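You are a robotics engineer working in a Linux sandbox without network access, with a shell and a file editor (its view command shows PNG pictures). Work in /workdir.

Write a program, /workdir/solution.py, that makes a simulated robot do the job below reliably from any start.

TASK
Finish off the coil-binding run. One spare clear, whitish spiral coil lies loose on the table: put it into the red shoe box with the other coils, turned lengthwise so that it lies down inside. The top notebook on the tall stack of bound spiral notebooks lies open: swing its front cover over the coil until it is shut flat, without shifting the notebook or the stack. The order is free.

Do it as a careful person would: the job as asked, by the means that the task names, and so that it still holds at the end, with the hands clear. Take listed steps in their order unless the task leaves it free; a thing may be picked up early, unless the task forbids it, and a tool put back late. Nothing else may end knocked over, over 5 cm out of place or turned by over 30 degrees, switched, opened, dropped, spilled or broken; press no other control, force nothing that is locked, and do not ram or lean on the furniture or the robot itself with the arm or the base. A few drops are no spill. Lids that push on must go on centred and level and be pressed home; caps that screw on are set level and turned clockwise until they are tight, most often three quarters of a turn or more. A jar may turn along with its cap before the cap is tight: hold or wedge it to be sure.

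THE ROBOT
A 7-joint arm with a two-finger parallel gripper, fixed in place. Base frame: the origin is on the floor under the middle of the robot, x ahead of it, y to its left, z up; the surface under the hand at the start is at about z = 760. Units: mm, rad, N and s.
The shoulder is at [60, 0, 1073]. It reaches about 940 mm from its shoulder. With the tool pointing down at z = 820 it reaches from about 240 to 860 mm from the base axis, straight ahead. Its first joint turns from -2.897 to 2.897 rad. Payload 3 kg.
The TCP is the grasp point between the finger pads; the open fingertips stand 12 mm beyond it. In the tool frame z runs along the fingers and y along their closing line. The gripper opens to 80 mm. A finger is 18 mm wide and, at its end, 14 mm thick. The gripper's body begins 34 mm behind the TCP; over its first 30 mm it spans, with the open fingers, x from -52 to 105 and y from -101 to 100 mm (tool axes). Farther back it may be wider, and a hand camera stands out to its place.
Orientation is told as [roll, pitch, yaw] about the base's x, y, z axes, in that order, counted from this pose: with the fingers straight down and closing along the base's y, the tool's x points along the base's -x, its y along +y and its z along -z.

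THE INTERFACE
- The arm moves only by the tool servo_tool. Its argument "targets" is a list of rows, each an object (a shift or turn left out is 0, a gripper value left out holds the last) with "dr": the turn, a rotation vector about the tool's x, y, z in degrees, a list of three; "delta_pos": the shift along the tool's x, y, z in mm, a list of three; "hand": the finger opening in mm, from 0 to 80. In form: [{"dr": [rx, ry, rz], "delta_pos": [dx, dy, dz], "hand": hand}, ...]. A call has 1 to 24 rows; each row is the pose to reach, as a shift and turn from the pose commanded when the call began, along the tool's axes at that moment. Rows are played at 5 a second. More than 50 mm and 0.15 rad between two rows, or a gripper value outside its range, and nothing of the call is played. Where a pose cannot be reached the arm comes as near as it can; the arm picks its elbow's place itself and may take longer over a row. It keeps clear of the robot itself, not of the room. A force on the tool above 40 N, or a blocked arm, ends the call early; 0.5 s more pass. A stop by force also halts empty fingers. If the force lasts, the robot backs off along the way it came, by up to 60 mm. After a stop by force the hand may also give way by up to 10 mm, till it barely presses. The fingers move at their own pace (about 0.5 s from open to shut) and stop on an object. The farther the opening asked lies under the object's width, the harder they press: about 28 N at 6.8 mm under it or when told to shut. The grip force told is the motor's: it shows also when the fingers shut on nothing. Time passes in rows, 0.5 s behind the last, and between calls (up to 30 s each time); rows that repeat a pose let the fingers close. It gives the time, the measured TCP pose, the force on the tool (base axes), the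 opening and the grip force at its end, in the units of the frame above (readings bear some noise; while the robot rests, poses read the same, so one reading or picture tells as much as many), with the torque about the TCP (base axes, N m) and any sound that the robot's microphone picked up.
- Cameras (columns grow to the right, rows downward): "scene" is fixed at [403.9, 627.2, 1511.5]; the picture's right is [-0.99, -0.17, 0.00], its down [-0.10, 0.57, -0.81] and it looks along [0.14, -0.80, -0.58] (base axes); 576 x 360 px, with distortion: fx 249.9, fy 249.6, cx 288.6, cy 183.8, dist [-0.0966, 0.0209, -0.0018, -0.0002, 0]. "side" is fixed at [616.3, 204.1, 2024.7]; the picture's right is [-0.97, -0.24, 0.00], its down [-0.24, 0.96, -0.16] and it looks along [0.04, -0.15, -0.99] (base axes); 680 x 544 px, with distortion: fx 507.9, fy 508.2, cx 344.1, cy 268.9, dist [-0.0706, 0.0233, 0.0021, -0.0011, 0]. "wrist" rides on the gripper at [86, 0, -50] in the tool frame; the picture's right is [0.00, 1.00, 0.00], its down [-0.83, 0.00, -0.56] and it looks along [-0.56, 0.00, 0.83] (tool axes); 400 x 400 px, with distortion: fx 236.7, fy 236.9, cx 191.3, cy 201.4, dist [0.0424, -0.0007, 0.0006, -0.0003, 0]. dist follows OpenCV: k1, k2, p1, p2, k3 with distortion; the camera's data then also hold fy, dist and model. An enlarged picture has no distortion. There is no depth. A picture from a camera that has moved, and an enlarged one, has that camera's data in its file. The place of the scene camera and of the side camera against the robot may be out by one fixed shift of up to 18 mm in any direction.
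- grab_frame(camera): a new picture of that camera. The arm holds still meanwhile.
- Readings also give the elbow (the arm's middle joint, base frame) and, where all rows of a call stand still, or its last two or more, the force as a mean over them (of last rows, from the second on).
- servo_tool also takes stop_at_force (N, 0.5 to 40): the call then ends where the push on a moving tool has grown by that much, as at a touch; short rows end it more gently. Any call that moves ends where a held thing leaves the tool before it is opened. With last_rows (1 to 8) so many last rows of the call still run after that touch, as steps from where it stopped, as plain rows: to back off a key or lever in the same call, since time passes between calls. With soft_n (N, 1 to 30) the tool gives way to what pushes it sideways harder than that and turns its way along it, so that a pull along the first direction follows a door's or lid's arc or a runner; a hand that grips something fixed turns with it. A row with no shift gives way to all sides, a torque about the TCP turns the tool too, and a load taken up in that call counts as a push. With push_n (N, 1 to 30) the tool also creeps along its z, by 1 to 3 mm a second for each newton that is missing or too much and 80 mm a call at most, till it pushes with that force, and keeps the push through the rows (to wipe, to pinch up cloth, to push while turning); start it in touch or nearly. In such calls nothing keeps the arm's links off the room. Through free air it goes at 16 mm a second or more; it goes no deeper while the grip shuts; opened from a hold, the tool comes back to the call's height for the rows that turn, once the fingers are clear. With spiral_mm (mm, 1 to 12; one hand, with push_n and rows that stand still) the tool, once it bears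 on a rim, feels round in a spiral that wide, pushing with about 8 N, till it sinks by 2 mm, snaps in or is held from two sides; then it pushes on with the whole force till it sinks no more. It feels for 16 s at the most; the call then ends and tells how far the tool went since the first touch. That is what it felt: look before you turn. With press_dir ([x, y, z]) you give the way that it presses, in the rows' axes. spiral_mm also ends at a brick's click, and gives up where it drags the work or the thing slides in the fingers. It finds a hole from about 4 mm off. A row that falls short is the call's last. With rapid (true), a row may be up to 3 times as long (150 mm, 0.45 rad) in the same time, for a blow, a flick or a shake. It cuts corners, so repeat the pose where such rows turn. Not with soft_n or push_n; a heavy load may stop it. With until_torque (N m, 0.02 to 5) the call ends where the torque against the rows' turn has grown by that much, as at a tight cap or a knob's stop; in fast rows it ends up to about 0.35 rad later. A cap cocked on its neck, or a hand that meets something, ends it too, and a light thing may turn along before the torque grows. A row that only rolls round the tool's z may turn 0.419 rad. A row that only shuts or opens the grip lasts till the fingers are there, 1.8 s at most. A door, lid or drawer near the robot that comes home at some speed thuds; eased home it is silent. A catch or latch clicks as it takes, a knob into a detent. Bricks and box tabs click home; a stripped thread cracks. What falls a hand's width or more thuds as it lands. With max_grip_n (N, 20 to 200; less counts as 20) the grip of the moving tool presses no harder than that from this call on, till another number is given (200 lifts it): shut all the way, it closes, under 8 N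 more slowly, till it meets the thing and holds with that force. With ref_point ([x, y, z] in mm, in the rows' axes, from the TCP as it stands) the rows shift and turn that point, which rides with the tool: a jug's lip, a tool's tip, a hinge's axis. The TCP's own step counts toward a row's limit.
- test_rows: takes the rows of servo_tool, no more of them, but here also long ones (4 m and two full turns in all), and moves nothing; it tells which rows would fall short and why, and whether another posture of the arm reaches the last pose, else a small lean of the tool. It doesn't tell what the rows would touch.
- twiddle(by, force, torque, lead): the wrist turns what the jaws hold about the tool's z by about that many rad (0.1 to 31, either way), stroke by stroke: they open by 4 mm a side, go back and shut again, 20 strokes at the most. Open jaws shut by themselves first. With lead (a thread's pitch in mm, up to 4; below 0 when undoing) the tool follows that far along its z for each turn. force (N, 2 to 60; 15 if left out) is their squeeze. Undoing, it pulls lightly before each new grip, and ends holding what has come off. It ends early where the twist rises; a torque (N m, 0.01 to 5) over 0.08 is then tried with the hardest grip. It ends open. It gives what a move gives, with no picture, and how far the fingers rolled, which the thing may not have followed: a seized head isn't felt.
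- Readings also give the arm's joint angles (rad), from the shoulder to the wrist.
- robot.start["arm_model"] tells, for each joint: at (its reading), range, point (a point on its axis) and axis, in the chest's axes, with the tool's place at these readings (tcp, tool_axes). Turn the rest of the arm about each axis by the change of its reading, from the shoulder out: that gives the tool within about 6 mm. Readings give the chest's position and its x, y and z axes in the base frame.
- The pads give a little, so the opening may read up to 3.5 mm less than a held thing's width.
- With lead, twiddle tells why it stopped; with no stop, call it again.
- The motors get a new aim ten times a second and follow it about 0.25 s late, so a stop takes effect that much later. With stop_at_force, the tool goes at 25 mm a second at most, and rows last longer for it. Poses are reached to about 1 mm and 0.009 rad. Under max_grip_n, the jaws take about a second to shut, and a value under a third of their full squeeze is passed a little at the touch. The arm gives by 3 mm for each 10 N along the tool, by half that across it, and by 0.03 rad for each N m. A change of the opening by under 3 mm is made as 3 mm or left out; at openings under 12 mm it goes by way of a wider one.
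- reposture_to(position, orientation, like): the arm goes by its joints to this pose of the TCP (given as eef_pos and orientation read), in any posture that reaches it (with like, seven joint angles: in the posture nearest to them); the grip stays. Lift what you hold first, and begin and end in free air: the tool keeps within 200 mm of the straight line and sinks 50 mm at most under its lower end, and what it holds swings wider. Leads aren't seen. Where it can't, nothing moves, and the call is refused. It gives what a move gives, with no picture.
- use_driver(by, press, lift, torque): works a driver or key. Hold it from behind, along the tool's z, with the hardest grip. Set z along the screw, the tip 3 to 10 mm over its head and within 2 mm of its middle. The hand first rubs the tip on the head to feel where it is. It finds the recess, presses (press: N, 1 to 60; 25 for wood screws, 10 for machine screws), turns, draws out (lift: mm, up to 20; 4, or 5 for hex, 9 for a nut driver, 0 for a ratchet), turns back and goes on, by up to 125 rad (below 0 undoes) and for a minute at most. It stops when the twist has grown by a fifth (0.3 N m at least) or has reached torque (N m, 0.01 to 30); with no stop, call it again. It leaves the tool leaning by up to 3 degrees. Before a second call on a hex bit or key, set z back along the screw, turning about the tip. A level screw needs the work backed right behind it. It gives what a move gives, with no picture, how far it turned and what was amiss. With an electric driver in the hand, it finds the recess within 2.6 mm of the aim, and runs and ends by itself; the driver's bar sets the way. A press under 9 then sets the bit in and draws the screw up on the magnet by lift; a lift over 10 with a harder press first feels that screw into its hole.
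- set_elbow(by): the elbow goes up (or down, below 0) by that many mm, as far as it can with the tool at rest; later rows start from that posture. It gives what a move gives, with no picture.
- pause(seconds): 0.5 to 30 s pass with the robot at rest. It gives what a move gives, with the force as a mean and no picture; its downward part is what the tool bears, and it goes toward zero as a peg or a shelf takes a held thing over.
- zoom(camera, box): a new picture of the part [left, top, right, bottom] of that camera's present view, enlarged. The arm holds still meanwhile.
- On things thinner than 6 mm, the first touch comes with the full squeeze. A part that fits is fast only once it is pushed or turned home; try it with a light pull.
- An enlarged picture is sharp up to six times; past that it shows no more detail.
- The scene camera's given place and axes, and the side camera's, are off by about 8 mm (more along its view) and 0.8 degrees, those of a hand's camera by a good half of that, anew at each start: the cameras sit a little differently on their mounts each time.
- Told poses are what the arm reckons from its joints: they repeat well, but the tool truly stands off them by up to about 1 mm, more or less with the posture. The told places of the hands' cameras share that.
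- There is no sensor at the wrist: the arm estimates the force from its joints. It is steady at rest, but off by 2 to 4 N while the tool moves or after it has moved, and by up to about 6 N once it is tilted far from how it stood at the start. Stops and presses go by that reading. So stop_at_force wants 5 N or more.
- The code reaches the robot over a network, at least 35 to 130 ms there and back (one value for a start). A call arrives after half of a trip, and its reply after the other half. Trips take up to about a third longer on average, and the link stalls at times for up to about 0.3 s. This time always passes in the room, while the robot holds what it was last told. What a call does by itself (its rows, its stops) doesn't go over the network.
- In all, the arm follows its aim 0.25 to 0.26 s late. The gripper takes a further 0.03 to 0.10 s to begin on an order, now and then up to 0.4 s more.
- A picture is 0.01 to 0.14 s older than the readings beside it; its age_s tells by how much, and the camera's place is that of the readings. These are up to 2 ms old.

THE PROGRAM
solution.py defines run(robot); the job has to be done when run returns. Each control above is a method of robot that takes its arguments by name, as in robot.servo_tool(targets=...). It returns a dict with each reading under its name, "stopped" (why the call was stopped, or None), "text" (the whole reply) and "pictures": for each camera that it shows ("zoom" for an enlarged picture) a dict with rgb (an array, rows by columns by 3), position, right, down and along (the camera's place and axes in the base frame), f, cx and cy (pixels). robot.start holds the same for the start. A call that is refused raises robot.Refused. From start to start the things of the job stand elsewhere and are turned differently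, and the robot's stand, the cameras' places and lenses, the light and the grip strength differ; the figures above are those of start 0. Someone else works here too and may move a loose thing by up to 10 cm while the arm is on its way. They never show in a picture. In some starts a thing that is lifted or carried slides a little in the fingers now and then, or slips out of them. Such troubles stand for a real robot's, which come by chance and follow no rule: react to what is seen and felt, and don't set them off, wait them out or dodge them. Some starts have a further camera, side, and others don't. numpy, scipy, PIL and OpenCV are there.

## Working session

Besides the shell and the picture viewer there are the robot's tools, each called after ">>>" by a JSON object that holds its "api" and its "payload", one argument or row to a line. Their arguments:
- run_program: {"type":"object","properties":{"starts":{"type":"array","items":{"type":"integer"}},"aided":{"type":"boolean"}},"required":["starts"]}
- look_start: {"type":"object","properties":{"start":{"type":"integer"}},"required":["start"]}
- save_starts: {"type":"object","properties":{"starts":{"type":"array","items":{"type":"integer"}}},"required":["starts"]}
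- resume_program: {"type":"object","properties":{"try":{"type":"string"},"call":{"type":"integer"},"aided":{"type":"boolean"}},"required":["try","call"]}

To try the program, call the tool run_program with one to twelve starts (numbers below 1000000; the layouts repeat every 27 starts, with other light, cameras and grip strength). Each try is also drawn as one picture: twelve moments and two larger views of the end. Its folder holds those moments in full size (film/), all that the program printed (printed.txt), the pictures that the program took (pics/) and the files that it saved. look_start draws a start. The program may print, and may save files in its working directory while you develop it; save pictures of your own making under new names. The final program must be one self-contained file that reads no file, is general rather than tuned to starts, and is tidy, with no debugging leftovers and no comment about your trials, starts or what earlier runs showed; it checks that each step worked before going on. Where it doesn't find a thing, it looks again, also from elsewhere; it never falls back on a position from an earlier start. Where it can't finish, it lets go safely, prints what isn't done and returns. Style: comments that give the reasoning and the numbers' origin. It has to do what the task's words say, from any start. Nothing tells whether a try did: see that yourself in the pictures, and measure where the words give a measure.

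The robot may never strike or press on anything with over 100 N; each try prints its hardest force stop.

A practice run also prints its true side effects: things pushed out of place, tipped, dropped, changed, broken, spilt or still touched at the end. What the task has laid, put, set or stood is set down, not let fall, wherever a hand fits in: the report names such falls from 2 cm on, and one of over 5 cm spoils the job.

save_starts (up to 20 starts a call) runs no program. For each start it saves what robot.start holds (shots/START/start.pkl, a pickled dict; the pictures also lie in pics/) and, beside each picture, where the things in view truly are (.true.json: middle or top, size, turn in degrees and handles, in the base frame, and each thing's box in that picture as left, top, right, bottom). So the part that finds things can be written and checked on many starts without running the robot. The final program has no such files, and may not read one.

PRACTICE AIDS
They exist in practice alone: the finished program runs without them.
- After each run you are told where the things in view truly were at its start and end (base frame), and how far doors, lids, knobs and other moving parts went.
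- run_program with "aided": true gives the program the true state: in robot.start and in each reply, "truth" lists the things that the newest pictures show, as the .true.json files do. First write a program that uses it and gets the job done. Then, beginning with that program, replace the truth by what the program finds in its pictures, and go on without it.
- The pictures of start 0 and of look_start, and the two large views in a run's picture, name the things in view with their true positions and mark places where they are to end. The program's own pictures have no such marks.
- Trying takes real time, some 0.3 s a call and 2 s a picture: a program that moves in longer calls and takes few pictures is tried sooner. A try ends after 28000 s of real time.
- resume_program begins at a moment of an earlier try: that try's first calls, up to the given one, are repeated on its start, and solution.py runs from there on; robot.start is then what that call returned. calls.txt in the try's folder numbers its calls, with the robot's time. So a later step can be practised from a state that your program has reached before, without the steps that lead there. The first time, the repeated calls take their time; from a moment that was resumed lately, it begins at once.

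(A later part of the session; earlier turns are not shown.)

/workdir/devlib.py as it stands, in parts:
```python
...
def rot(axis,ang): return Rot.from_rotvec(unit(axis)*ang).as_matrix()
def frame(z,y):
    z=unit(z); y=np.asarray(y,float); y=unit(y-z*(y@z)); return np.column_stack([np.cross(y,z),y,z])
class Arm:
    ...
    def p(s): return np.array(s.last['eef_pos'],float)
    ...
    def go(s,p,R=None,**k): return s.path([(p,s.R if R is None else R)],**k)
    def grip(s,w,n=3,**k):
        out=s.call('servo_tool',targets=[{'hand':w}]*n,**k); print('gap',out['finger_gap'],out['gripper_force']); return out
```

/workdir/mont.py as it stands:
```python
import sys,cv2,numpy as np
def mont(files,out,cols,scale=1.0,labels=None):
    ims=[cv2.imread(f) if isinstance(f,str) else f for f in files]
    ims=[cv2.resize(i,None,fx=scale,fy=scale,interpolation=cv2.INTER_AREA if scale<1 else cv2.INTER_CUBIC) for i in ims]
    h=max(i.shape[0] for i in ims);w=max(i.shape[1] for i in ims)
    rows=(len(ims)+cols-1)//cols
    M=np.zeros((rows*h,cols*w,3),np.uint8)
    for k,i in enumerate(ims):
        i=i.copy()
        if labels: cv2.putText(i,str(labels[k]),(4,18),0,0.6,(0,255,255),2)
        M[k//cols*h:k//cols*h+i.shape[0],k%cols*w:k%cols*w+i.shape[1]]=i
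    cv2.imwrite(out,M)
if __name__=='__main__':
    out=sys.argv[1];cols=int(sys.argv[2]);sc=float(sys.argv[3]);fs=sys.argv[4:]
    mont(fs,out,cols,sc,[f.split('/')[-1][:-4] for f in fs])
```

>>> {"api": "run_program", "payload": {
  "starts": [0],
  "aided": true
}}

```text
start 0: the program ran to its end; ended at 10 s after 14 calls; force stops 0; side effects: none; picture: runs/003_start0/film.png
truly, at the start (base frame, mm): binding coil middle [635.0, 288.0, 775.0], turned -1.0 degrees; shoe box middle [529.0, -109.0, 816.0], turned -14.0 degrees; notebook cover middle [853.0, 108.0, 1012.0], turned to 180.0 degrees (shut 0.0, open 180.0)
truly, at the end (base frame, mm): binding coil middle [635.0, 288.0, 775.0], turned -1.0 degrees; shoe box middle [529.0, -109.0, 816.0], turned -14.0 degrees; notebook cover middle [853.0, 108.0, 1012.0], turned to 180.0 degrees (shut 0.0, open 180.0); spiral notebook middle [849.0, -100.0, 1020.0], turned -91.0 degrees; spiral notebook middle [847.0, -97.0, 986.0], turned -91.0 degrees; spiral notebook middle [847.0, -135.0, 1003.0], turned 89.0 degrees; spiral notebook middle [844.0, -93.0, 952.0], turned -91.0 degrees; spiral notebook middle [845.0, -128.0, 969.0], turned 89.0 degrees; spiral notebook middle [842.0, -93.0, 919.0], turned -91.0 degrees; spiral notebook middle [842.0, -129.0, 936.0], turned 89.0 degrees; spiral notebook middle [839.0, -90.0, 885.0], turned -91.0 degrees; spiral notebook middle [840.0, -126.0, 902.0], turned 89.0 degrees; binding coil middle [549.0, -111.0, 778.0], turned -14.0 degrees; binding coil middle [506.0, -106.0, 778.0], turned -14.0 degrees; binding coil middle [466.0, -90.0, 778.0], turned -14.0 degrees; binding coil middle [589.0, -128.0, 778.0], turned -14.0 degrees
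truly, parts that move: notebook cover turns from 0 (shut) to 180 (open) degrees: 180 at the start, 180 to 180 on the way, 180 at the end
[{'name': 'binding coil', 'centre': [635.0, 288.0, 775.0], 'size': [30.0, 287.0, 30.0], 'yaw': -1.0, 'tilt': 13, 'foot_top_z': [756.0, 793.0]}, {'name': 'shoe box', 'centre': [529.0, -109.0, 816.0], 'size': [185.0, 315.0, 112.0], 'yaw': -14.0, 'tilt': 0, 'foot_top_z': [760.0, 872.0]}, {'name': 'notebook cover', 'centre': [853.0, 108.0, 1012.0], 'handles': [[854.0, 199.0, 1011.0]], 'moves': 'turns', 'axis': [-1.0, 0.02, 0.0], 'pivot': [851.0, -5.0, 1020.0], 'now': 180.0, 'shut_open': [0.0, 180.0]}]
at [ 519.5  250.  1099.4] err [-0.5 -0.  -0.6] 0.004 q [0.169, -0.096, 0.319, 2.101, 0.031, 1.136, 0.473] F [-0.2, 0.6, 0.0] t 2.8
dict_keys(['stopped', 'text', 'time_s', 'eef_pos', 'orientation', 'wrist_force', 'ft_torque', 'finger_gap', 'gripper_force', 'joint angles', 'elbow', "joints allow a turn about the tool's z of", 'chest position', 'chest axes', 'truth', 'pictures'])
time_s: 2.8
eef_pos: [519.5, 250.0, 1099.4]
orientation: [-0.004, 0.002, 0.0]
wrist_force: [-0.2, 0.6, 0.0]
ft_torque: [0.12, -0.14, -0.17]
finger_gap: 80.1
gripper_force: 0.0
joint angles: [0.169, -0.096, 0.319, 2.101, 0.031, 1.136, 0.473]
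elbow: [102.1, 34.0, 1395.1]
joints allow a turn about the tool's z of: [1.571, -4.014]
chest position: [-0.2, 0.1, 1073.1]
chest axes: [[1.0, 0.0, 0.0001], [0.0, 1.0, 0.0], [-0.0001, 0.0, 1.0]]
dict_keys(['stopped', 'text', 'taken', 'truth', 'pictures'])
taken
1.03 times; it has an f, cx and cy of its own
{'position': array([ 433.6,  251. , 1151.2]), 'right': array([-1.4e-03,  1.0e+00, -9.0e-04]), 'down': array([0.8271, 0.0017, 0.562 ]), 'along': array([ 5.620e-01,  1.000e-04, -8.272e-01]), 'f': 243.4, 'cx': 191.5, 'cy': 201.5, 'age_s': 0.026, 'rgb': (400, 400, 3)}
{'position': array([ 433.6,  250.9, 1151.3]), 'right': array([-1.4e-03,  1.0e+00, -5.0e-04]), 'down': array([0.827 , 0.0015, 0.5623]), 'along': array([ 5.623e-01,  4.000e-04, -8.270e-01]), 'f': 477.8, 'cx': 182.7, 'cy': 301.4, 'age_s': 0.019, 'rgb': (400, 400, 3)}
at [ 560.1  290.2 1101. ] err [0.1 0.2 1. ] 0.007 q [0.187, 0.468, 0.321, 1.347, 0.147, 1.868, 0.517] F [2.1, -1.4, -0.6] t 4.6
at [ 479.5 -109.8 1101. ] err [-0.5 -0.8  1. ] 0.0 q [-0.213, 0.01, 0.014, 1.944, -0.112, 1.77, -0.187] F [3.2, 1.9, 0.7] t 7.6
at [5.6050e+02 8.0000e-01 1.1998e+03] err [ 0.5  0.8 -0.2] 0.004 q [-0.119, -0.194, 0.11, 1.955, 0.019, 1.381, -0.01] F [1.5, 0.6, -0.4] t 9.3
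```

```bash
cd /workdir; ls runs/003_start0 runs/003_start0/*/; cat runs/003_start0/calls.txt | cut -c1-150; python3 mont.py v/a.png 4 1.0 $(ls runs/003_start0/pics/*.png | tail -10)
```

```text
runs/003_start0:
calls.txt
film
film.png
pics
printed.txt
solution.py

runs/003_start0/film/:
00_0s.png
01_0s.png
02_0s.png
03_8s.png
04_8s.png
05_8s.png
06_8s.png
07_8s.png
08_8s.png
09_10s.png
10_10s.png
11_10s.png

runs/003_start0/pics/:
000_scene.json
000_scene.png
000_side.json
000_side.png
000_wrist.json
000_wrist.png
002_wrist.json
002_wrist.png
003_zoom.json
003_zoom.png
004_zoom.json
004_zoom.png
006_wrist.json
006_wrist.png
009_wrist.json
009_wrist.png
010_zoom.json
010_zoom.png
012_wrist.json
012_wrist.png
013_zoom.json
013_zoom.png
014_zoom.json
014_zoom.png
015_zoom.json
015_zoom.png
1 2.8 s servo_tool
2 2.8 s grab_frame
3 2.9 s zoom
4 3.0 s zoom
5 4.6 s servo_tool
6 4.6 s grab_frame
7 7.6 s servo_tool
8 7.6 s grab_frame
9 7.7 s zoom
10 9.3 s servo_tool
11 9.3 s grab_frame
12 9.4 s zoom
13 9.5 s zoom
14 9.6 s zoom
```

View /workdir/v/a.png

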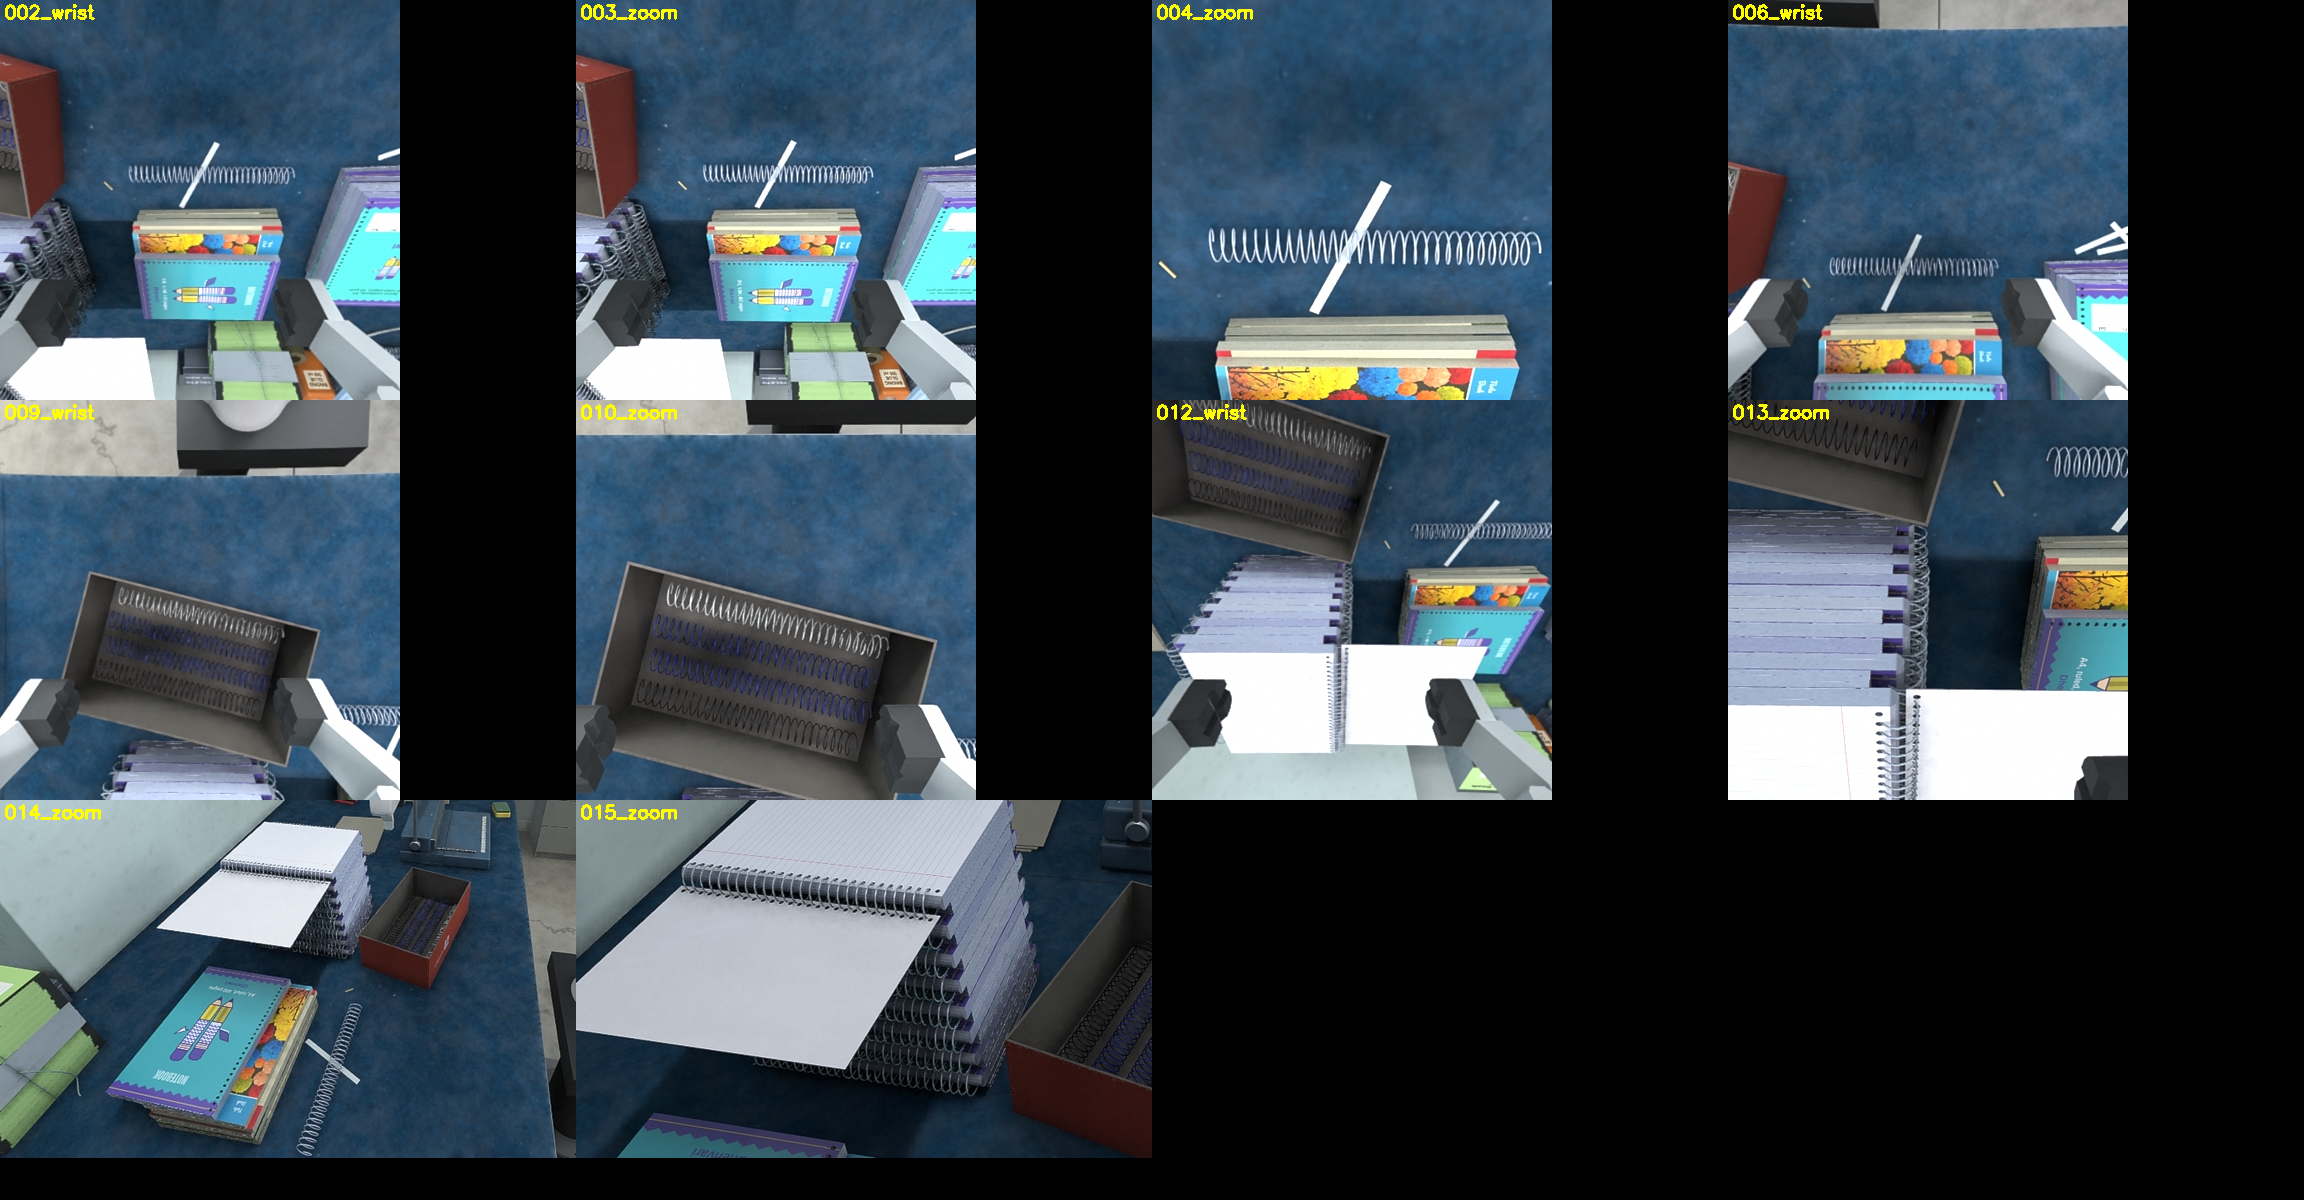

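```bash
cd /workdir; cat > e2.py <<'E'
def T(o,name): return [t for t in o['truth'] if t['name']==name]
def show(robot,cam='side'):
    o=robot.grab_frame(camera=cam)
    for t in o['truth']: print('   ',t)
    return o
def zoom_at(robot,cam,p,half):
    c=robot.start['pictures'][cam]; d=np.asarray(p)-c['position']; z=d@c['along']
    xy=np.array([d@c['right'],d@c['down']])/z; r2=xy@xy; k=c['dist']; xy=xy*(1+k[0]*r2+k[1]*r2*r2)
    u,v=xy*c['f']+[c['cx'],c['cy']]; H,W=c['rgb'].shape[:2]; h=half*c['f']/z; w=h*W/H
    u=np.clip(u,w,W-w); v=np.clip(v,h,H-h)
    return robot.zoom(camera=cam,box=[int(u-w),int(v-h),int(u+w),int(v+h)])
def run(robot):
    a=Arm(robot)
    c=T(robot.start,'binding coil')[0]; b=T(robot.start,'shoe box')[0]
    C=np.array(c['centre']); ax=rot([0,0,1],np.radians(c['yaw']))@[0,1,0]; n=np.cross(ax,[0,0,1])
    rho=np.radians(20)
    z=np.array([0,0,-1.])*np.cos(rho)+n*np.sin(rho)
    R=frame(z,-n)
    G=C+ax*110
    a.go(G-z*150,R,hand=55)
    zoom_at(robot,'scene',a.p+[0,0,60],170)
    a.go(G-z*40); robot.grab_frame(camera='wrist')
    a.go(G-z*7,stop_at_force=6); robot.grab_frame(camera='wrist')
    zoom_at(robot,'scene',a.p+[0,0,40],130)
    a.grip(0,8,max_grip_n=20)
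    robot.grab_frame(camera='wrist')
    show(robot)
    a.go(a.p-z*60); show(robot);robot.grab_frame(camera='wrist')
    a.go([a.p[0]-60,a.p[1],950])
    B=np.array(b['centre']); bx=rot([0,0,1],np.radians(b['yaw']))@[0,1,0]; bn=np.cross(bx,[0,0,1])
    R=frame([0,0,-1],-bn)
    P=B+bx*110
    a.go([P[0],P[1],950],R); show(robot); robot.grab_frame(camera='wrist')
    a.go([P[0],P[1],870],R)
    a.go([P[0],P[1],830],R,stop_at_force=5)
    show(robot); robot.grab_frame(camera='wrist'); zoom_at(robot,'scene',a.p+[0,0,40],130)
    a.grip(45,5)
    show(robot); robot.grab_frame(camera='wrist')
    a.go([P[0]-50,P[1],1100],R)
    show(robot); robot.grab_frame(camera='wrist')
E
cat devlib.py e2.py > solution.py
```

```text
(no output)
```

>>> {"api": "run_program", "payload": {
  "starts": [0],
  "aided": true
}}

```text
start 0: the program ran to its end; ended at 25 s after 28 calls; force stops 0; side effects: binding coil was let fall 5 cm into its place; picture: runs/004_start0/film.png
truly, at the start (base frame, mm): binding coil middle [635.0, 288.0, 775.0], turned -1.0 degrees; shoe box middle [529.0, -109.0, 816.0], turned -14.0 degrees; notebook cover middle [853.0, 108.0, 1012.0], turned to 180.0 degrees (shut 0.0, open 180.0)
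truly, at the end (base frame, mm): binding coil middle [531.0, -107.0, 778.0], turned -14.0 degrees; shoe box middle [529.0, -109.0, 816.0], turned -14.0 degrees; notebook cover middle [853.0, 108.0, 1012.0], turned to 180.0 degrees (shut 0.0, open 180.0); binding coil middle [458.0, -88.0, 778.0], turned -14.0 degrees; binding coil middle [502.0, -104.0, 778.0], turned -14.0 degrees; binding coil middle [546.0, -111.0, 778.0], turned -14.0 degrees; binding coil middle [573.0, -123.0, 778.0], turned -14.0 degrees; spiral notebook middle [849.0, -100.0, 1020.0], turned -91.0 degrees; spiral notebook middle [847.0, -97.0, 986.0], turned -91.0 degrees; spiral notebook middle [844.0, -93.0, 952.0], turned -91.0 degrees; spiral notebook middle [847.0, -135.0, 1003.0], turned 89.0 degrees; spiral notebook middle [845.0, -128.0, 969.0], turned 89.0 degrees; spiral notebook middle [842.0, -93.0, 919.0], turned -91.0 degrees; spiral notebook middle [842.0, -129.0, 936.0], turned 89.0 degrees; spiral notebook middle [839.0, -90.0, 885.0], turned -91.0 degrees; spiral notebook middle [840.0, -126.0, 902.0], turned 89.0 degrees
truly, parts that move: notebook cover turns from 0 (shut) to 180 (open) degrees: 180 at the start, 180 to 180 on the way, 180 at the end
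119, -1.349] F [1.5, 0.0, -0.3] t 25.3
    {'name': 'binding coil', 'centre': [531.0, -107.0, 778.0], 'size': [30.0, 287.0, 30.0], 'yaw': -14.0, 'tilt': 13, 'foot_top_z': [759.0, 796.0]}
    {'name': 'shoe box', 'centre': [529.0, -109.0, 816.0], 'size': [185.0, 315.0, 112.0], 'yaw': -14.0, 'tilt': 0, 'foot_top_z': [760.0, 872.0]}
    {'name': 'notebook cover', 'centre': [853.0, 108.0, 1012.0], 'handles': [[854.0, 199.0, 1011.0]], 'moves': 'turns', 'axis': [-1.0, 0.02, 0.0], 'pivot': [851.0, -5.0, 1020.0], 'now': 180.0, 'shut_open': [0.0, 180.0]}
    {'name': 'binding coil', 'centre': [458.0, -88.0, 778.0], 'size': [30.0, 287.0, 30.0], 'yaw': -14.0, 'tilt': 34, 'foot_top_z': [757.0, 799.0]}
    {'name': 'binding coil', 'centre': [502.0, -104.0, 778.0], 'size': [30.0, 287.0, 30.0], 'yaw': -14.0, 'tilt': 13, 'foot_top_z': [759.0, 796.0]}
    {'name': 'binding coil', 'centre': [546.0, -111.0, 778.0], 'size': [30.0, 287.0, 30.0], 'yaw': -14.0, 'tilt': 13, 'foot_top_z': [759.0, 796.0]}
    {'name': 'binding coil', 'centre': [573.0, -123.0, 778.0], 'size': [30.0, 287.0, 30.0], 'yaw': -14.0, 'tilt': 64, 'foot_top_z': [758.0, 798.0]}
    {'name': 'spiral notebook', 'centre': [849.0, -100.0, 1020.0], 'size': [219.0, 275.0, 30.0], 'yaw': -91.0, 'tilt': 0, 'foot_top_z': [1005.0, 1034.0]}
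    {'name': 'spiral notebook', 'centre': [847.0, -97.0, 986.0], 'size': [219.0, 275.0, 30.0], 'yaw': -91.0, 'tilt': 0, 'foot_top_z': [971.0, 1001.0]}
    {'name': 'spiral notebook', 'centre': [844.0, -93.0, 952.0], 'size': [219.0, 275.0, 30.0], 'yaw': -91.0, 'tilt': 0, 'foot_top_z': [938.0, 967.0]}
    {'name': 'spiral notebook', 'centre': [847.0, -135.0, 1003.0], 'size': [219.0, 275.0, 30.0], 'yaw': 89.0, 'tilt': 0, 'foot_top_z': [988.0, 1018.0]}
    {'name': 'spiral notebook', 'centre': [845.0, -128.0, 969.0], 'size': [219.0, 275.0, 30.0], 'yaw': 89.0, 'tilt': 0, 'foot_top_z': [954.0, 984.0]}
    {'name': 'spiral notebook', 'centre': [842.0, -93.0, 919.0], 'size': [219.0, 275.0, 30.0], 'yaw': -91.0, 'tilt': 0, 'foot_top_z': [904.0, 934.0]}
    {'name': 'spiral notebook', 'centre': [842.0, -129.0, 936.0], 'size': [219.0, 275.0, 30.0], 'yaw': 89.0, 'tilt': 0, 'foot_top_z': [921.0, 951.0]}
    {'name': 'spiral notebook', 'centre': [839.0, -90.0, 885.0], 'size': [219.0, 275.0, 30.0], 'yaw': -91.0, 'tilt': 0, 'foot_top_z': [871.0, 900.0]}
    {'name': 'spiral notebook', 'centre': [840.0, -126.0, 902.0], 'size': [219.0, 275.0, 30.0], 'yaw': 89.0, 'tilt': 0, 'foot_top_z': [887.0, 917.0]}
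```

```bash
cd /workdir; grep -v "spiral\|cover\|shoe" runs/004_start0/printed.txt; python3 mont.py v/a.png 4 1.0 $(ls runs/004_start0/pics/*.png | grep -v "000\|side")
```

```text
at [584.7 399.  915.8] err [-0.9  0.1 -0.2] 0.003 q [0.414, 0.447, 0.265, 1.962, -0.648, 0.557, -0.387] F [-0.8, 2.0, 0.7] t 4.1
at [624.3 397.9 814.4] err [ 1.1 -0.3  1.8] 0.003 q [0.456, 0.717, 0.168, 1.796, -0.754, 0.445, -0.325] F [-0.8, 0.0, -0.2] t 5.4
STOP stopped in row 1: the force on the tool changed by as much as was asked; the commanded pose now lies on the row's line, as far along as the tool got
at [633.2 398.4 786. ] err [-1.3  0.4  4.4] 0.003 q [0.468, 0.794, 0.145, 1.74, -0.768, 0.422, -0.316] F [-1.5, 1.7, 4.4] t 7.6
gap 28.6 17.5
    {'name': 'binding coil', 'centre': [636.0, 288.0, 775.0], 'size': [30.0, 287.0, 30.0], 'yaw': -1.0, 'tilt': 14, 'foot_top_z': [757.0, 793.0]}
    {'name': 'paper offcut', 'centre': [650.0, 267.0, 760.0], 'corners': [[719.0, 239.0, 760.0], [585.0, 303.0, 760.0], [581.0, 294.0, 760.0], [714.0, 230.0, 760.0]], 'top_z': 760.0, 'own_corners': [[719.0, 239.0, 760.0], [585.0, 303.0, 760.0], [581.0, 294.0, 760.0], [714.0, 230.0, 760.0]], 'lies_open': 1.0}
    {'name': 'long notebook', 'centre': [817.0, 290.0, 766.0], 'size': [190.0, 275.0, 13.0], 'yaw': 1.0, 'tilt': 0, 'foot_top_z': [760.0, 773.0]}
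    {'name': 'long notebook', 'centre': [819.0, 288.0, 779.0], 'size': [190.0, 275.0, 13.0], 'yaw': 1.0, 'tilt': 0, 'foot_top_z': [773.0, 786.0]}
    {'name': 'long notebook', 'centre': [817.0, 285.0, 805.0], 'size': [190.0, 275.0, 13.0], 'yaw': 0.0, 'tilt': 0, 'foot_top_z': [799.0, 812.0]}
    {'name': 'long notebook', 'centre': [821.0, 289.0, 792.0], 'size': [190.0, 275.0, 13.0], 'yaw': 0.0, 'tilt': 0, 'foot_top_z': [786.0, 799.0]}
    {'name': 'long notebook', 'centre': [826.0, 285.0, 818.0], 'size': [190.0, 275.0, 13.0], 'yaw': 0.0, 'tilt': 0, 'foot_top_z': [812.0, 825.0]}
    {'name': 'paper offcut', 'centre': [583.0, 641.0, 760.0], 'corners': [[616.0, 579.0, 760.0], [558.0, 706.0, 760.0], [550.0, 702.0, 760.0], [608.0, 575.0, 760.0]], 'top_z': 760.0, 'own_corners': [[550.0, 702.0, 760.0], [608.0, 575.0, 760.0], [616.0, 579.0, 760.0], [558.0, 706.0, 760.0]], 'lies_open': 1.0}
    {'name': 'punched notebook', 'centre': [763.0, 627.0, 768.0], 'size': [200.0, 275.0, 17.0], 'yaw': 92.0, 'tilt': 180, 'foot_top_z': [760.0, 777.0]}
    {'name': 'punched notebook', 'centre': [775.0, 625.0, 785.0], 'size': [200.0, 275.0, 17.0], 'yaw': 91.0, 'tilt': 180, 'foot_top_z': [777.0, 794.0]}
    {'name': 'paper offcut', 'centre': [587.0, 663.0, 760.0], 'corners': [[616.0, 682.0, 760.0], [610.0, 689.0, 760.0], [557.0, 643.0, 760.0], [564.0, 636.0, 760.0]], 'top_z': 760.0, 'own_corners': [[610.0, 689.0, 760.0], [557.0, 643.0, 760.0], [564.0, 636.0, 760.0], [616.0, 682.0, 760.0]], 'lies_open': 1.0}
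    {'name': 'punched notebook', 'centre': [774.0, 625.0, 819.0], 'size': [200.0, 275.0, 17.0], 'yaw': 91.0, 'tilt': 180, 'foot_top_z': [810.0, 827.0]}
    {'name': 'punched notebook', 'centre': [776.0, 628.0, 802.0], 'size': [200.0, 275.0, 17.0], 'yaw': 92.0, 'tilt': 180, 'foot_top_z': [794.0, 810.0]}
    {'name': 'punched notebook', 'centre': [776.0, 623.0, 836.0], 'size': [200.0, 275.0, 17.0], 'yaw': 90.0, 'tilt': 180, 'foot_top_z': [827.0, 844.0]}
at [612.2 397.8 842. ] err [-0.2 -1.  -0.4] 0.002 q [0.449, 0.637, 0.19, 1.855, -0.731, 0.471, -0.335] F [0.3, 0.9, 0.4] t 11.8
    {'name': 'binding coil', 'centre': [615.0, 287.0, 831.0], 'size': [30.0, 287.0, 30.0], 'yaw': -1.0, 'tilt': 14, 'foot_top_z': [813.0, 850.0]}
    {'name': 'paper offcut', 'centre': [650.0, 267.0, 760.0], 'corners': [[719.0, 239.0, 760.0], [585.0, 303.0, 760.0], [581.0, 294.0, 760.0], [714.0, 230.0, 760.0]], 'top_z': 760.0, 'own_corners': [[719.0, 239.0, 760.0], [585.0, 303.0, 760.0], [581.0, 294.0, 760.0], [714.0, 230.0, 760.0]], 'lies_open': 1.0}
    {'name': 'long notebook', 'centre': [817.0, 285.0, 805.0], 'size': [190.0, 275.0, 13.0], 'yaw': 0.0, 'tilt': 0, 'foot_top_z': [799.0, 812.0]}
    {'name': 'long notebook', 'centre': [821.0, 289.0, 792.0], 'size': [190.0, 275.0, 13.0], 'yaw': 0.0, 'tilt': 0, 'foot_top_z': [786.0, 799.0]}
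    {'name': 'long notebook', 'centre': [819.0, 288.0, 779.0], 'size': [190.0, 275.0, 13.0], 'yaw': 1.0, 'tilt': 0, 'foot_top_z': [773.0, 786.0]}
    {'name': 'long notebook', 'centre': [826.0, 285.0, 818.0], 'size': [190.0, 275.0, 13.0], 'yaw': 0.0, 'tilt': 0, 'foot_top_z': [812.0, 825.0]}
    {'name': 'long notebook', 'centre': [817.0, 290.0, 766.0], 'size': [190.0, 275.0, 13.0], 'yaw': 1.0, 'tilt': 0, 'foot_top_z': [760.0, 773.0]}
    {'name': 'paper offcut', 'centre': [583.0, 641.0, 760.0], 'corners': [[616.0, 579.0, 760.0], [558.0, 706.0, 760.0], [550.0, 702.0, 760.0], [608.0, 575.0, 760.0]], 'top_z': 760.0, 'own_corners': [[550.0, 702.0, 760.0], [608.0, 575.0, 760.0], [616.0, 579.0, 760.0], [558.0, 706.0, 760.0]], 'lies_open': 1.0}
    {'name': 'paper offcut', 'centre': [587.0, 663.0, 760.0], 'corners': [[616.0, 682.0, 760.0], [610.0, 689.0, 760.0], [557.0, 643.0, 760.0], [564.0, 636.0, 760.0]], 'top_z': 760.0, 'own_corners': [[610.0, 689.0, 760.0], [557.0, 643.0, 760.0], [564.0, 636.0, 760.0], [616.0, 682.0, 760.0]], 'lies_open': 1.0}
    {'name': 'punched notebook', 'centre': [776.0, 623.0, 836.0], 'size': [200.0, 275.0, 17.0], 'yaw': 90.0, 'tilt': 180, 'foot_top_z': [827.0, 844.0]}
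    {'name': 'punched notebook', 'centre': [774.0, 625.0, 819.0], 'size': [200.0, 275.0, 17.0], 'yaw': 91.0, 'tilt': 180, 'foot_top_z': [810.0, 827.0]}
    {'name': 'punched notebook', 'centre': [763.0, 627.0, 768.0], 'size': [200.0, 275.0, 17.0], 'yaw': 92.0, 'tilt': 180, 'foot_top_z': [760.0, 777.0]}
    {'name': 'punched notebook', 'centre': [776.0, 628.0, 802.0], 'size': [200.0, 275.0, 17.0], 'yaw': 92.0, 'tilt': 180, 'foot_top_z': [794.0, 810.0]}
    {'name': 'punched notebook', 'centre': [775.0, 625.0, 785.0], 'size': [200.0, 275.0, 17.0], 'yaw': 91.0, 'tilt': 180, 'foot_top_z': [777.0, 794.0]}
at [551.7 397.6 949.8] err [-0.5 -0.2 -0.2] 0.0 q [0.414, 0.319, 0.3, 2.059, -0.595, 0.586, -0.393] F [-0.6, 1.7, 0.2] t 13.4
at [ 5.581e+02 -9.000e-01  9.510e+02] err [2.5 1.4 1. ] 0.006 q [-0.101, 0.024, 0.099, 2.381, 0.0, 0.731, -1.332] F [0.2, -0.2, 0.5] t 16.7
    {'name': 'binding coil', 'centre': [533.0, -109.0, 939.0], 'size': [30.0, 287.0, 30.0], 'yaw': -13.0, 'tilt': 6, 'foot_top_z': [921.0, 957.0]}
    {'name': 'binding coil', 'centre': [549.0, -111.0, 778.0], 'size': [30.0, 287.0, 30.0], 'yaw': -14.0, 'tilt': 0, 'foot_top_z': [763.0, 793.0]}
    {'name': 'binding coil', 'centre': [506.0, -106.0, 778.0], 'size': [30.0, 287.0, 30.0], 'yaw': -14.0, 'tilt': 0, 'foot_top_z': [763.0, 793.0]}
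    {'name': 'binding coil', 'centre': [466.0, -90.0, 778.0], 'size': [30.0, 287.0, 30.0], 'yaw': -14.0, 'tilt': 0, 'foot_top_z': [763.0, 793.0]}
    {'name': 'binding coil', 'centre': [589.0, -128.0, 778.0], 'size': [30.0, 287.0, 30.0], 'yaw': -14.0, 'tilt': 0, 'foot_top_z': [763.0, 793.0]}
    {'name': 'wood splinter', 'centre': [666.0, 99.0, 761.0], 'size': [20.0, 3.0, 3.0], 'yaw': -145.0, 'tilt': 0, 'foot_top_z': [760.0, 763.0]}
at [555.4  -2.2 869.4] err [-0.2  0.1 -0.6] 0.004 q [-0.098, 0.199, 0.091, 2.416, -0.033, 0.531, -1.312] F [-0.1, 0.4, 1.5] t 18.1
STOP stopped in row 1: the force on the tool changed by as much as was asked; the commanded pose now lies on the row's line, as far along as the tool got
at [555.2  -2.  837.8] err [-0.4  0.3  7.8] 0.004 q [-0.096, 0.278, 0.086, 2.414, -0.047, 0.45, -1.3] F [0.2, 0.7, 1.3] t 20.4
    {'name': 'binding coil', 'centre': [530.0, -110.0, 826.0], 'size': [30.0, 287.0, 30.0], 'yaw': -13.0, 'tilt': 6, 'foot_top_z': [808.0, 843.0]}
    {'name': 'binding coil', 'centre': [546.0, -110.0, 778.0], 'size': [30.0, 287.0, 30.0], 'yaw': -14.0, 'tilt': 13, 'foot_top_z': [759.0, 796.0]}
    {'name': 'binding coil', 'centre': [502.0, -105.0, 778.0], 'size': [30.0, 287.0, 30.0], 'yaw': -14.0, 'tilt': 17, 'foot_top_z': [759.0, 797.0]}
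    {'name': 'binding coil', 'centre': [575.0, -124.0, 778.0], 'size': [30.0, 287.0, 30.0], 'yaw': -14.0, 'tilt': 57, 'foot_top_z': [757.0, 799.0]}
    {'name': 'binding coil', 'centre': [458.0, -88.0, 778.0], 'size': [30.0, 287.0, 30.0], 'yaw': -14.0, 'tilt': 34, 'foot_top_z': [757.0, 799.0]}
    {'name': 'wood splinter', 'centre': [666.0, 99.0, 761.0], 'size': [20.0, 3.0, 3.0], 'yaw': -145.0, 'tilt': 0, 'foot_top_z': [760.0, 763.0]}
    {'name': 'paper offcut', 'centre': [650.0, 267.0, 760.0], 'corners': [[719.0, 239.0, 760.0], [585.0, 303.0, 760.0], [581.0, 294.0, 760.0], [714.0, 230.0, 760.0]], 'top_z': 760.0, 'own_corners': [[719.0, 239.0, 760.0], [585.0, 303.0, 760.0], [581.0, 294.0, 760.0], [714.0, 230.0, 760.0]], 'lies_open': 1.0}
    {'name': 'punched notebook', 'centre': [829.0, -112.0, 768.0], 'size': [200.0, 275.0, 17.0], 'yaw': 89.0, 'tilt': 0, 'foot_top_z': [760.0, 777.0]}
gap 44.5 0.1
    {'name': 'binding coil', 'centre': [531.0, -107.0, 778.0], 'size': [30.0, 287.0, 30.0], 'yaw': -14.0, 'tilt': 13, 'foot_top_z': [759.0, 796.0]}
    {'name': 'binding coil', 'centre': [546.0, -111.0, 778.0], 'size': [30.0, 287.0, 30.0], 'yaw': -14.0, 'tilt': 13, 'foot_top_z': [759.0, 796.0]}
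    {'name': 'binding coil', 'centre': [502.0, -104.0, 778.0], 'size': [30.0, 287.0, 30.0], 'yaw': -14.0, 'tilt': 13, 'foot_top_z': [759.0, 796.0]}
    {'name': 'binding coil', 'centre': [573.0, -123.0, 778.0], 'size': [30.0, 287.0, 30.0], 'yaw': -14.0, 'tilt': 64, 'foot_top_z': [758.0, 798.0]}
    {'name': 'binding coil', 'centre': [458.0, -88.0, 778.0], 'size': [30.0, 287.0, 30.0], 'yaw': -14.0, 'tilt': 34, 'foot_top_z': [757.0, 799.0]}
    {'name': 'paper offcut', 'centre': [650.0, 267.0, 760.0], 'corners': [[719.0, 239.0, 760.0], [585.0, 303.0, 760.0], [581.0, 294.0, 760.0], [714.0, 230.0, 760.0]], 'top_z': 760.0, 'own_corners': [[719.0, 239.0, 760.0], [585.0, 303.0, 760.0], [581.0, 294.0, 760.0], [714.0, 230.0, 760.0]], 'lies_open': 1.0}
    {'name': 'punched notebook', 'centre': [829.0, -112.0, 768.0], 'size': [200.0, 275.0, 17.0], 'yaw': 89.0, 'tilt': 0, 'foot_top_z': [760.0, 777.0]}
at [ 505.4   -1.2 1100. ] err [-0.2  1.1  0. ] 0.007 q [-0.089, -0.333, 0.08, 2.351, 0.023, 1.119, -1.349] F [1.5, 0.0, -0.3] t 25.3
    {'name': 'binding coil', 'centre': [531.0, -107.0, 778.0], 'size': [30.0, 287.0, 30.0], 'yaw': -14.0, 'tilt': 13, 'foot_top_z': [759.0, 796.0]}
    {'name': 'binding coil', 'centre': [458.0, -88.0, 778.0], 'size': [30.0, 287.0, 30.0], 'yaw': -14.0, 'tilt': 34, 'foot_top_z': [757.0, 799.0]}
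    {'name': 'binding coil', 'centre': [502.0, -104.0, 778.0], 'size': [30.0, 287.0, 30.0], 'yaw': -14.0, 'tilt': 13, 'foot_top_z': [759.0, 796.0]}
    {'name': 'binding coil', 'centre': [546.0, -111.0, 778.0], 'size': [30.0, 287.0, 30.0], 'yaw': -14.0, 'tilt': 13, 'foot_top_z': [759.0, 796.0]}
    {'name': 'binding coil', 'centre': [573.0, -123.0, 778.0], 'size': [30.0, 287.0, 30.0], 'yaw': -14.0, 'tilt': 64, 'foot_top_z': [758.0, 798.0]}
```

View /workdir/v/a.png

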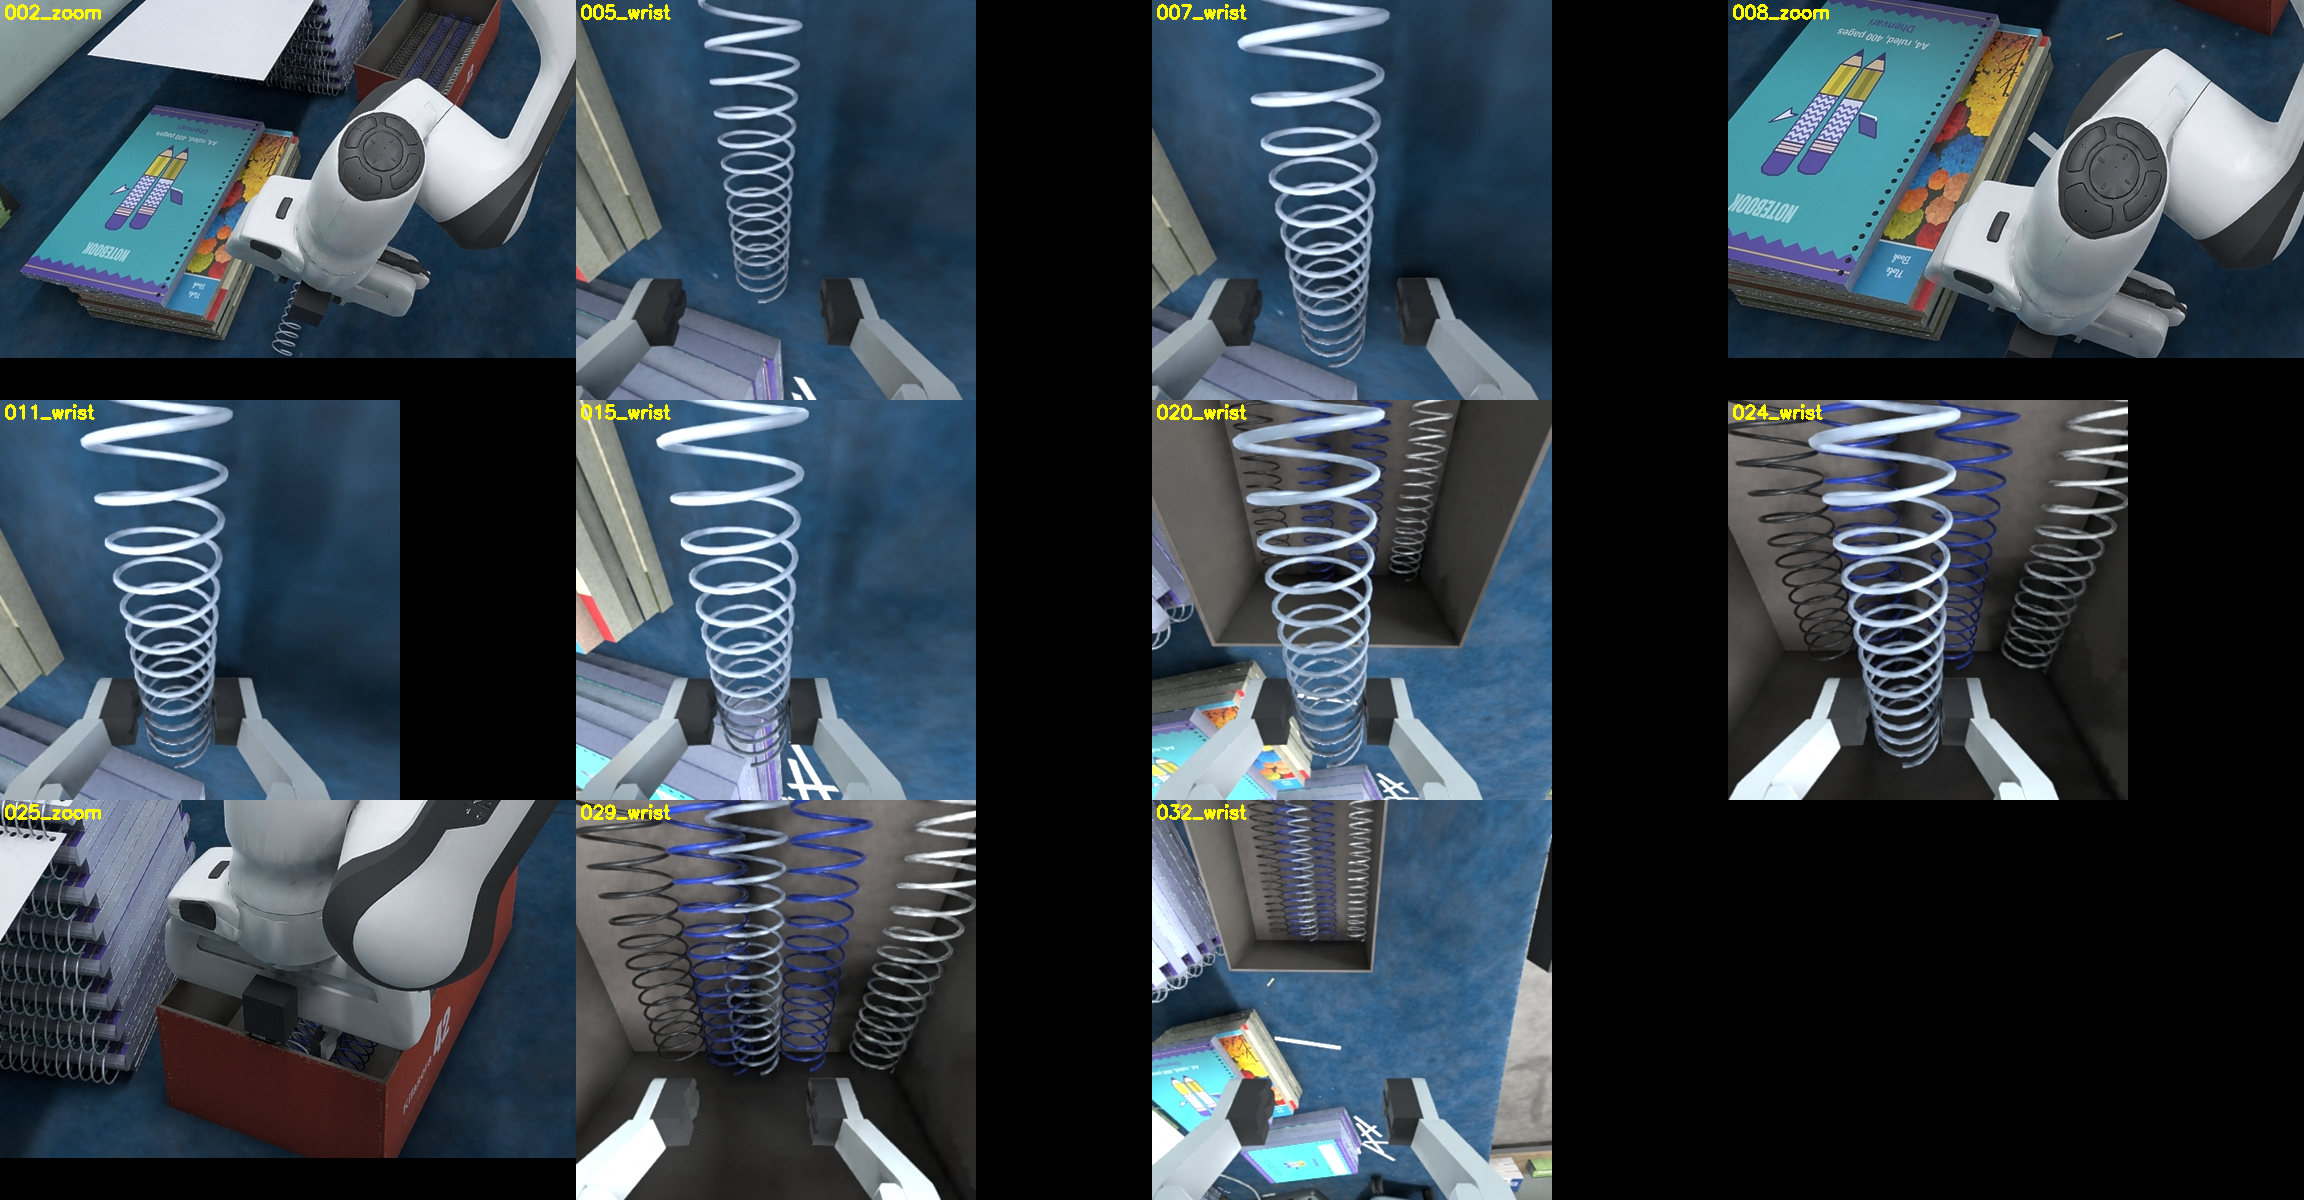

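```bash
cd /workdir; cat > devaid.py <<'E'
def T(o,name): return [t for t in o['truth'] if t['name']==name]
def show(robot,cam='wrist',names=('binding coil','shoe box')):
    o=robot.grab_frame(camera=cam)
    print('    ',[(t['name'][:4],t['centre'],t.get('yaw'),t.get('tilt'),t.get('now')) if 'now' not in t else ('cover',t['now'],t['pivot']) for t in o['truth'] if t['name'] in names])
    return o
def zoom_at(robot,cam,p,half):
    c=robot.start['pictures'][cam]; d=np.asarray(p)-c['position']; z=d@c['along']
    xy=np.array([d@c['right'],d@c['down']])/z; r2=xy@xy; k=c['dist']; xy=xy*(1+k[0]*r2+k[1]*r2*r2)
    u,v=xy*c['f']+[c['cx'],c['cy']]; H,W=c['rgb'].shape[:2]; h=half*c['f']/z; w=h*W/H
    u=np.clip(u,w,W-w); v=np.clip(v,h,H-h)
    return robot.zoom(camera=cam,box=[int(u-w),int(v-h),int(u+w),int(v+h)])
E
cat > e3.py <<'E'
def run(robot):
    a=Arm(robot)
    c=T(robot.start,'binding coil')[0]; b=T(robot.start,'shoe box')[0]
    mode=0 if b['yaw']==-14 else 1
    C=np.array(c['centre']); ax=rot([0,0,1],np.radians(c['yaw']))@[0,1,0]; n=np.cross(ax,[0,0,1])
    rho=np.radians(12); tau=np.radians(12 if mode==0 else 8)
    z=np.array([0,0,-1.])*np.cos(rho)+n*np.sin(rho)
    R=frame(z,-n); R=R@rot([0,1,0],tau); z=R[:,2]; print(R[:,0])
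    G=C+ax*118
    a.go(G-z*150,R,hand=48)
    a.go(G-z*40)
    a.go(G-z*10,stop_at_force=6)
    a.grip(0,8,max_grip_n=20)
    a.go(a.p-z*60); show(robot)
    a.go([a.p[0]-60,a.p[1],980])
    B=np.array(b['centre']); bx=rot([0,0,1],np.radians(b['yaw']))@[0,1,0]; bn=np.cross(bx,[0,0,1])
    if mode==0:
        R=frame([0,0,-1],-bn); P=B+bx*116; P[2]=830
    else:
        rho=np.radians(22); R=frame(np.array([0,0,-1.])*np.cos(rho)+bn*np.sin(rho),-bn); P=B+bx*116+bn*(89.5-42); P[2]=800
    z=R[:,2]; P=P-z*10
    a.go([P[0],P[1],980],R); show(robot)
    a.go(P+[0,0,35],R); show(robot)
    a.go(P,R,stop_at_force=5)
    show(robot); zoom_at(robot,'scene',a.p+[0,0,40],130); zoom_at(robot,'side',a.p+[0,0,40],170)
    a.grip(38,5)
    show(robot)
    a.go([a.p[0],a.p[1],1000],R)
    show(robot)
E
cat devlib.py devaid.py e3.py > solution.py
```

```text
(no output)
```

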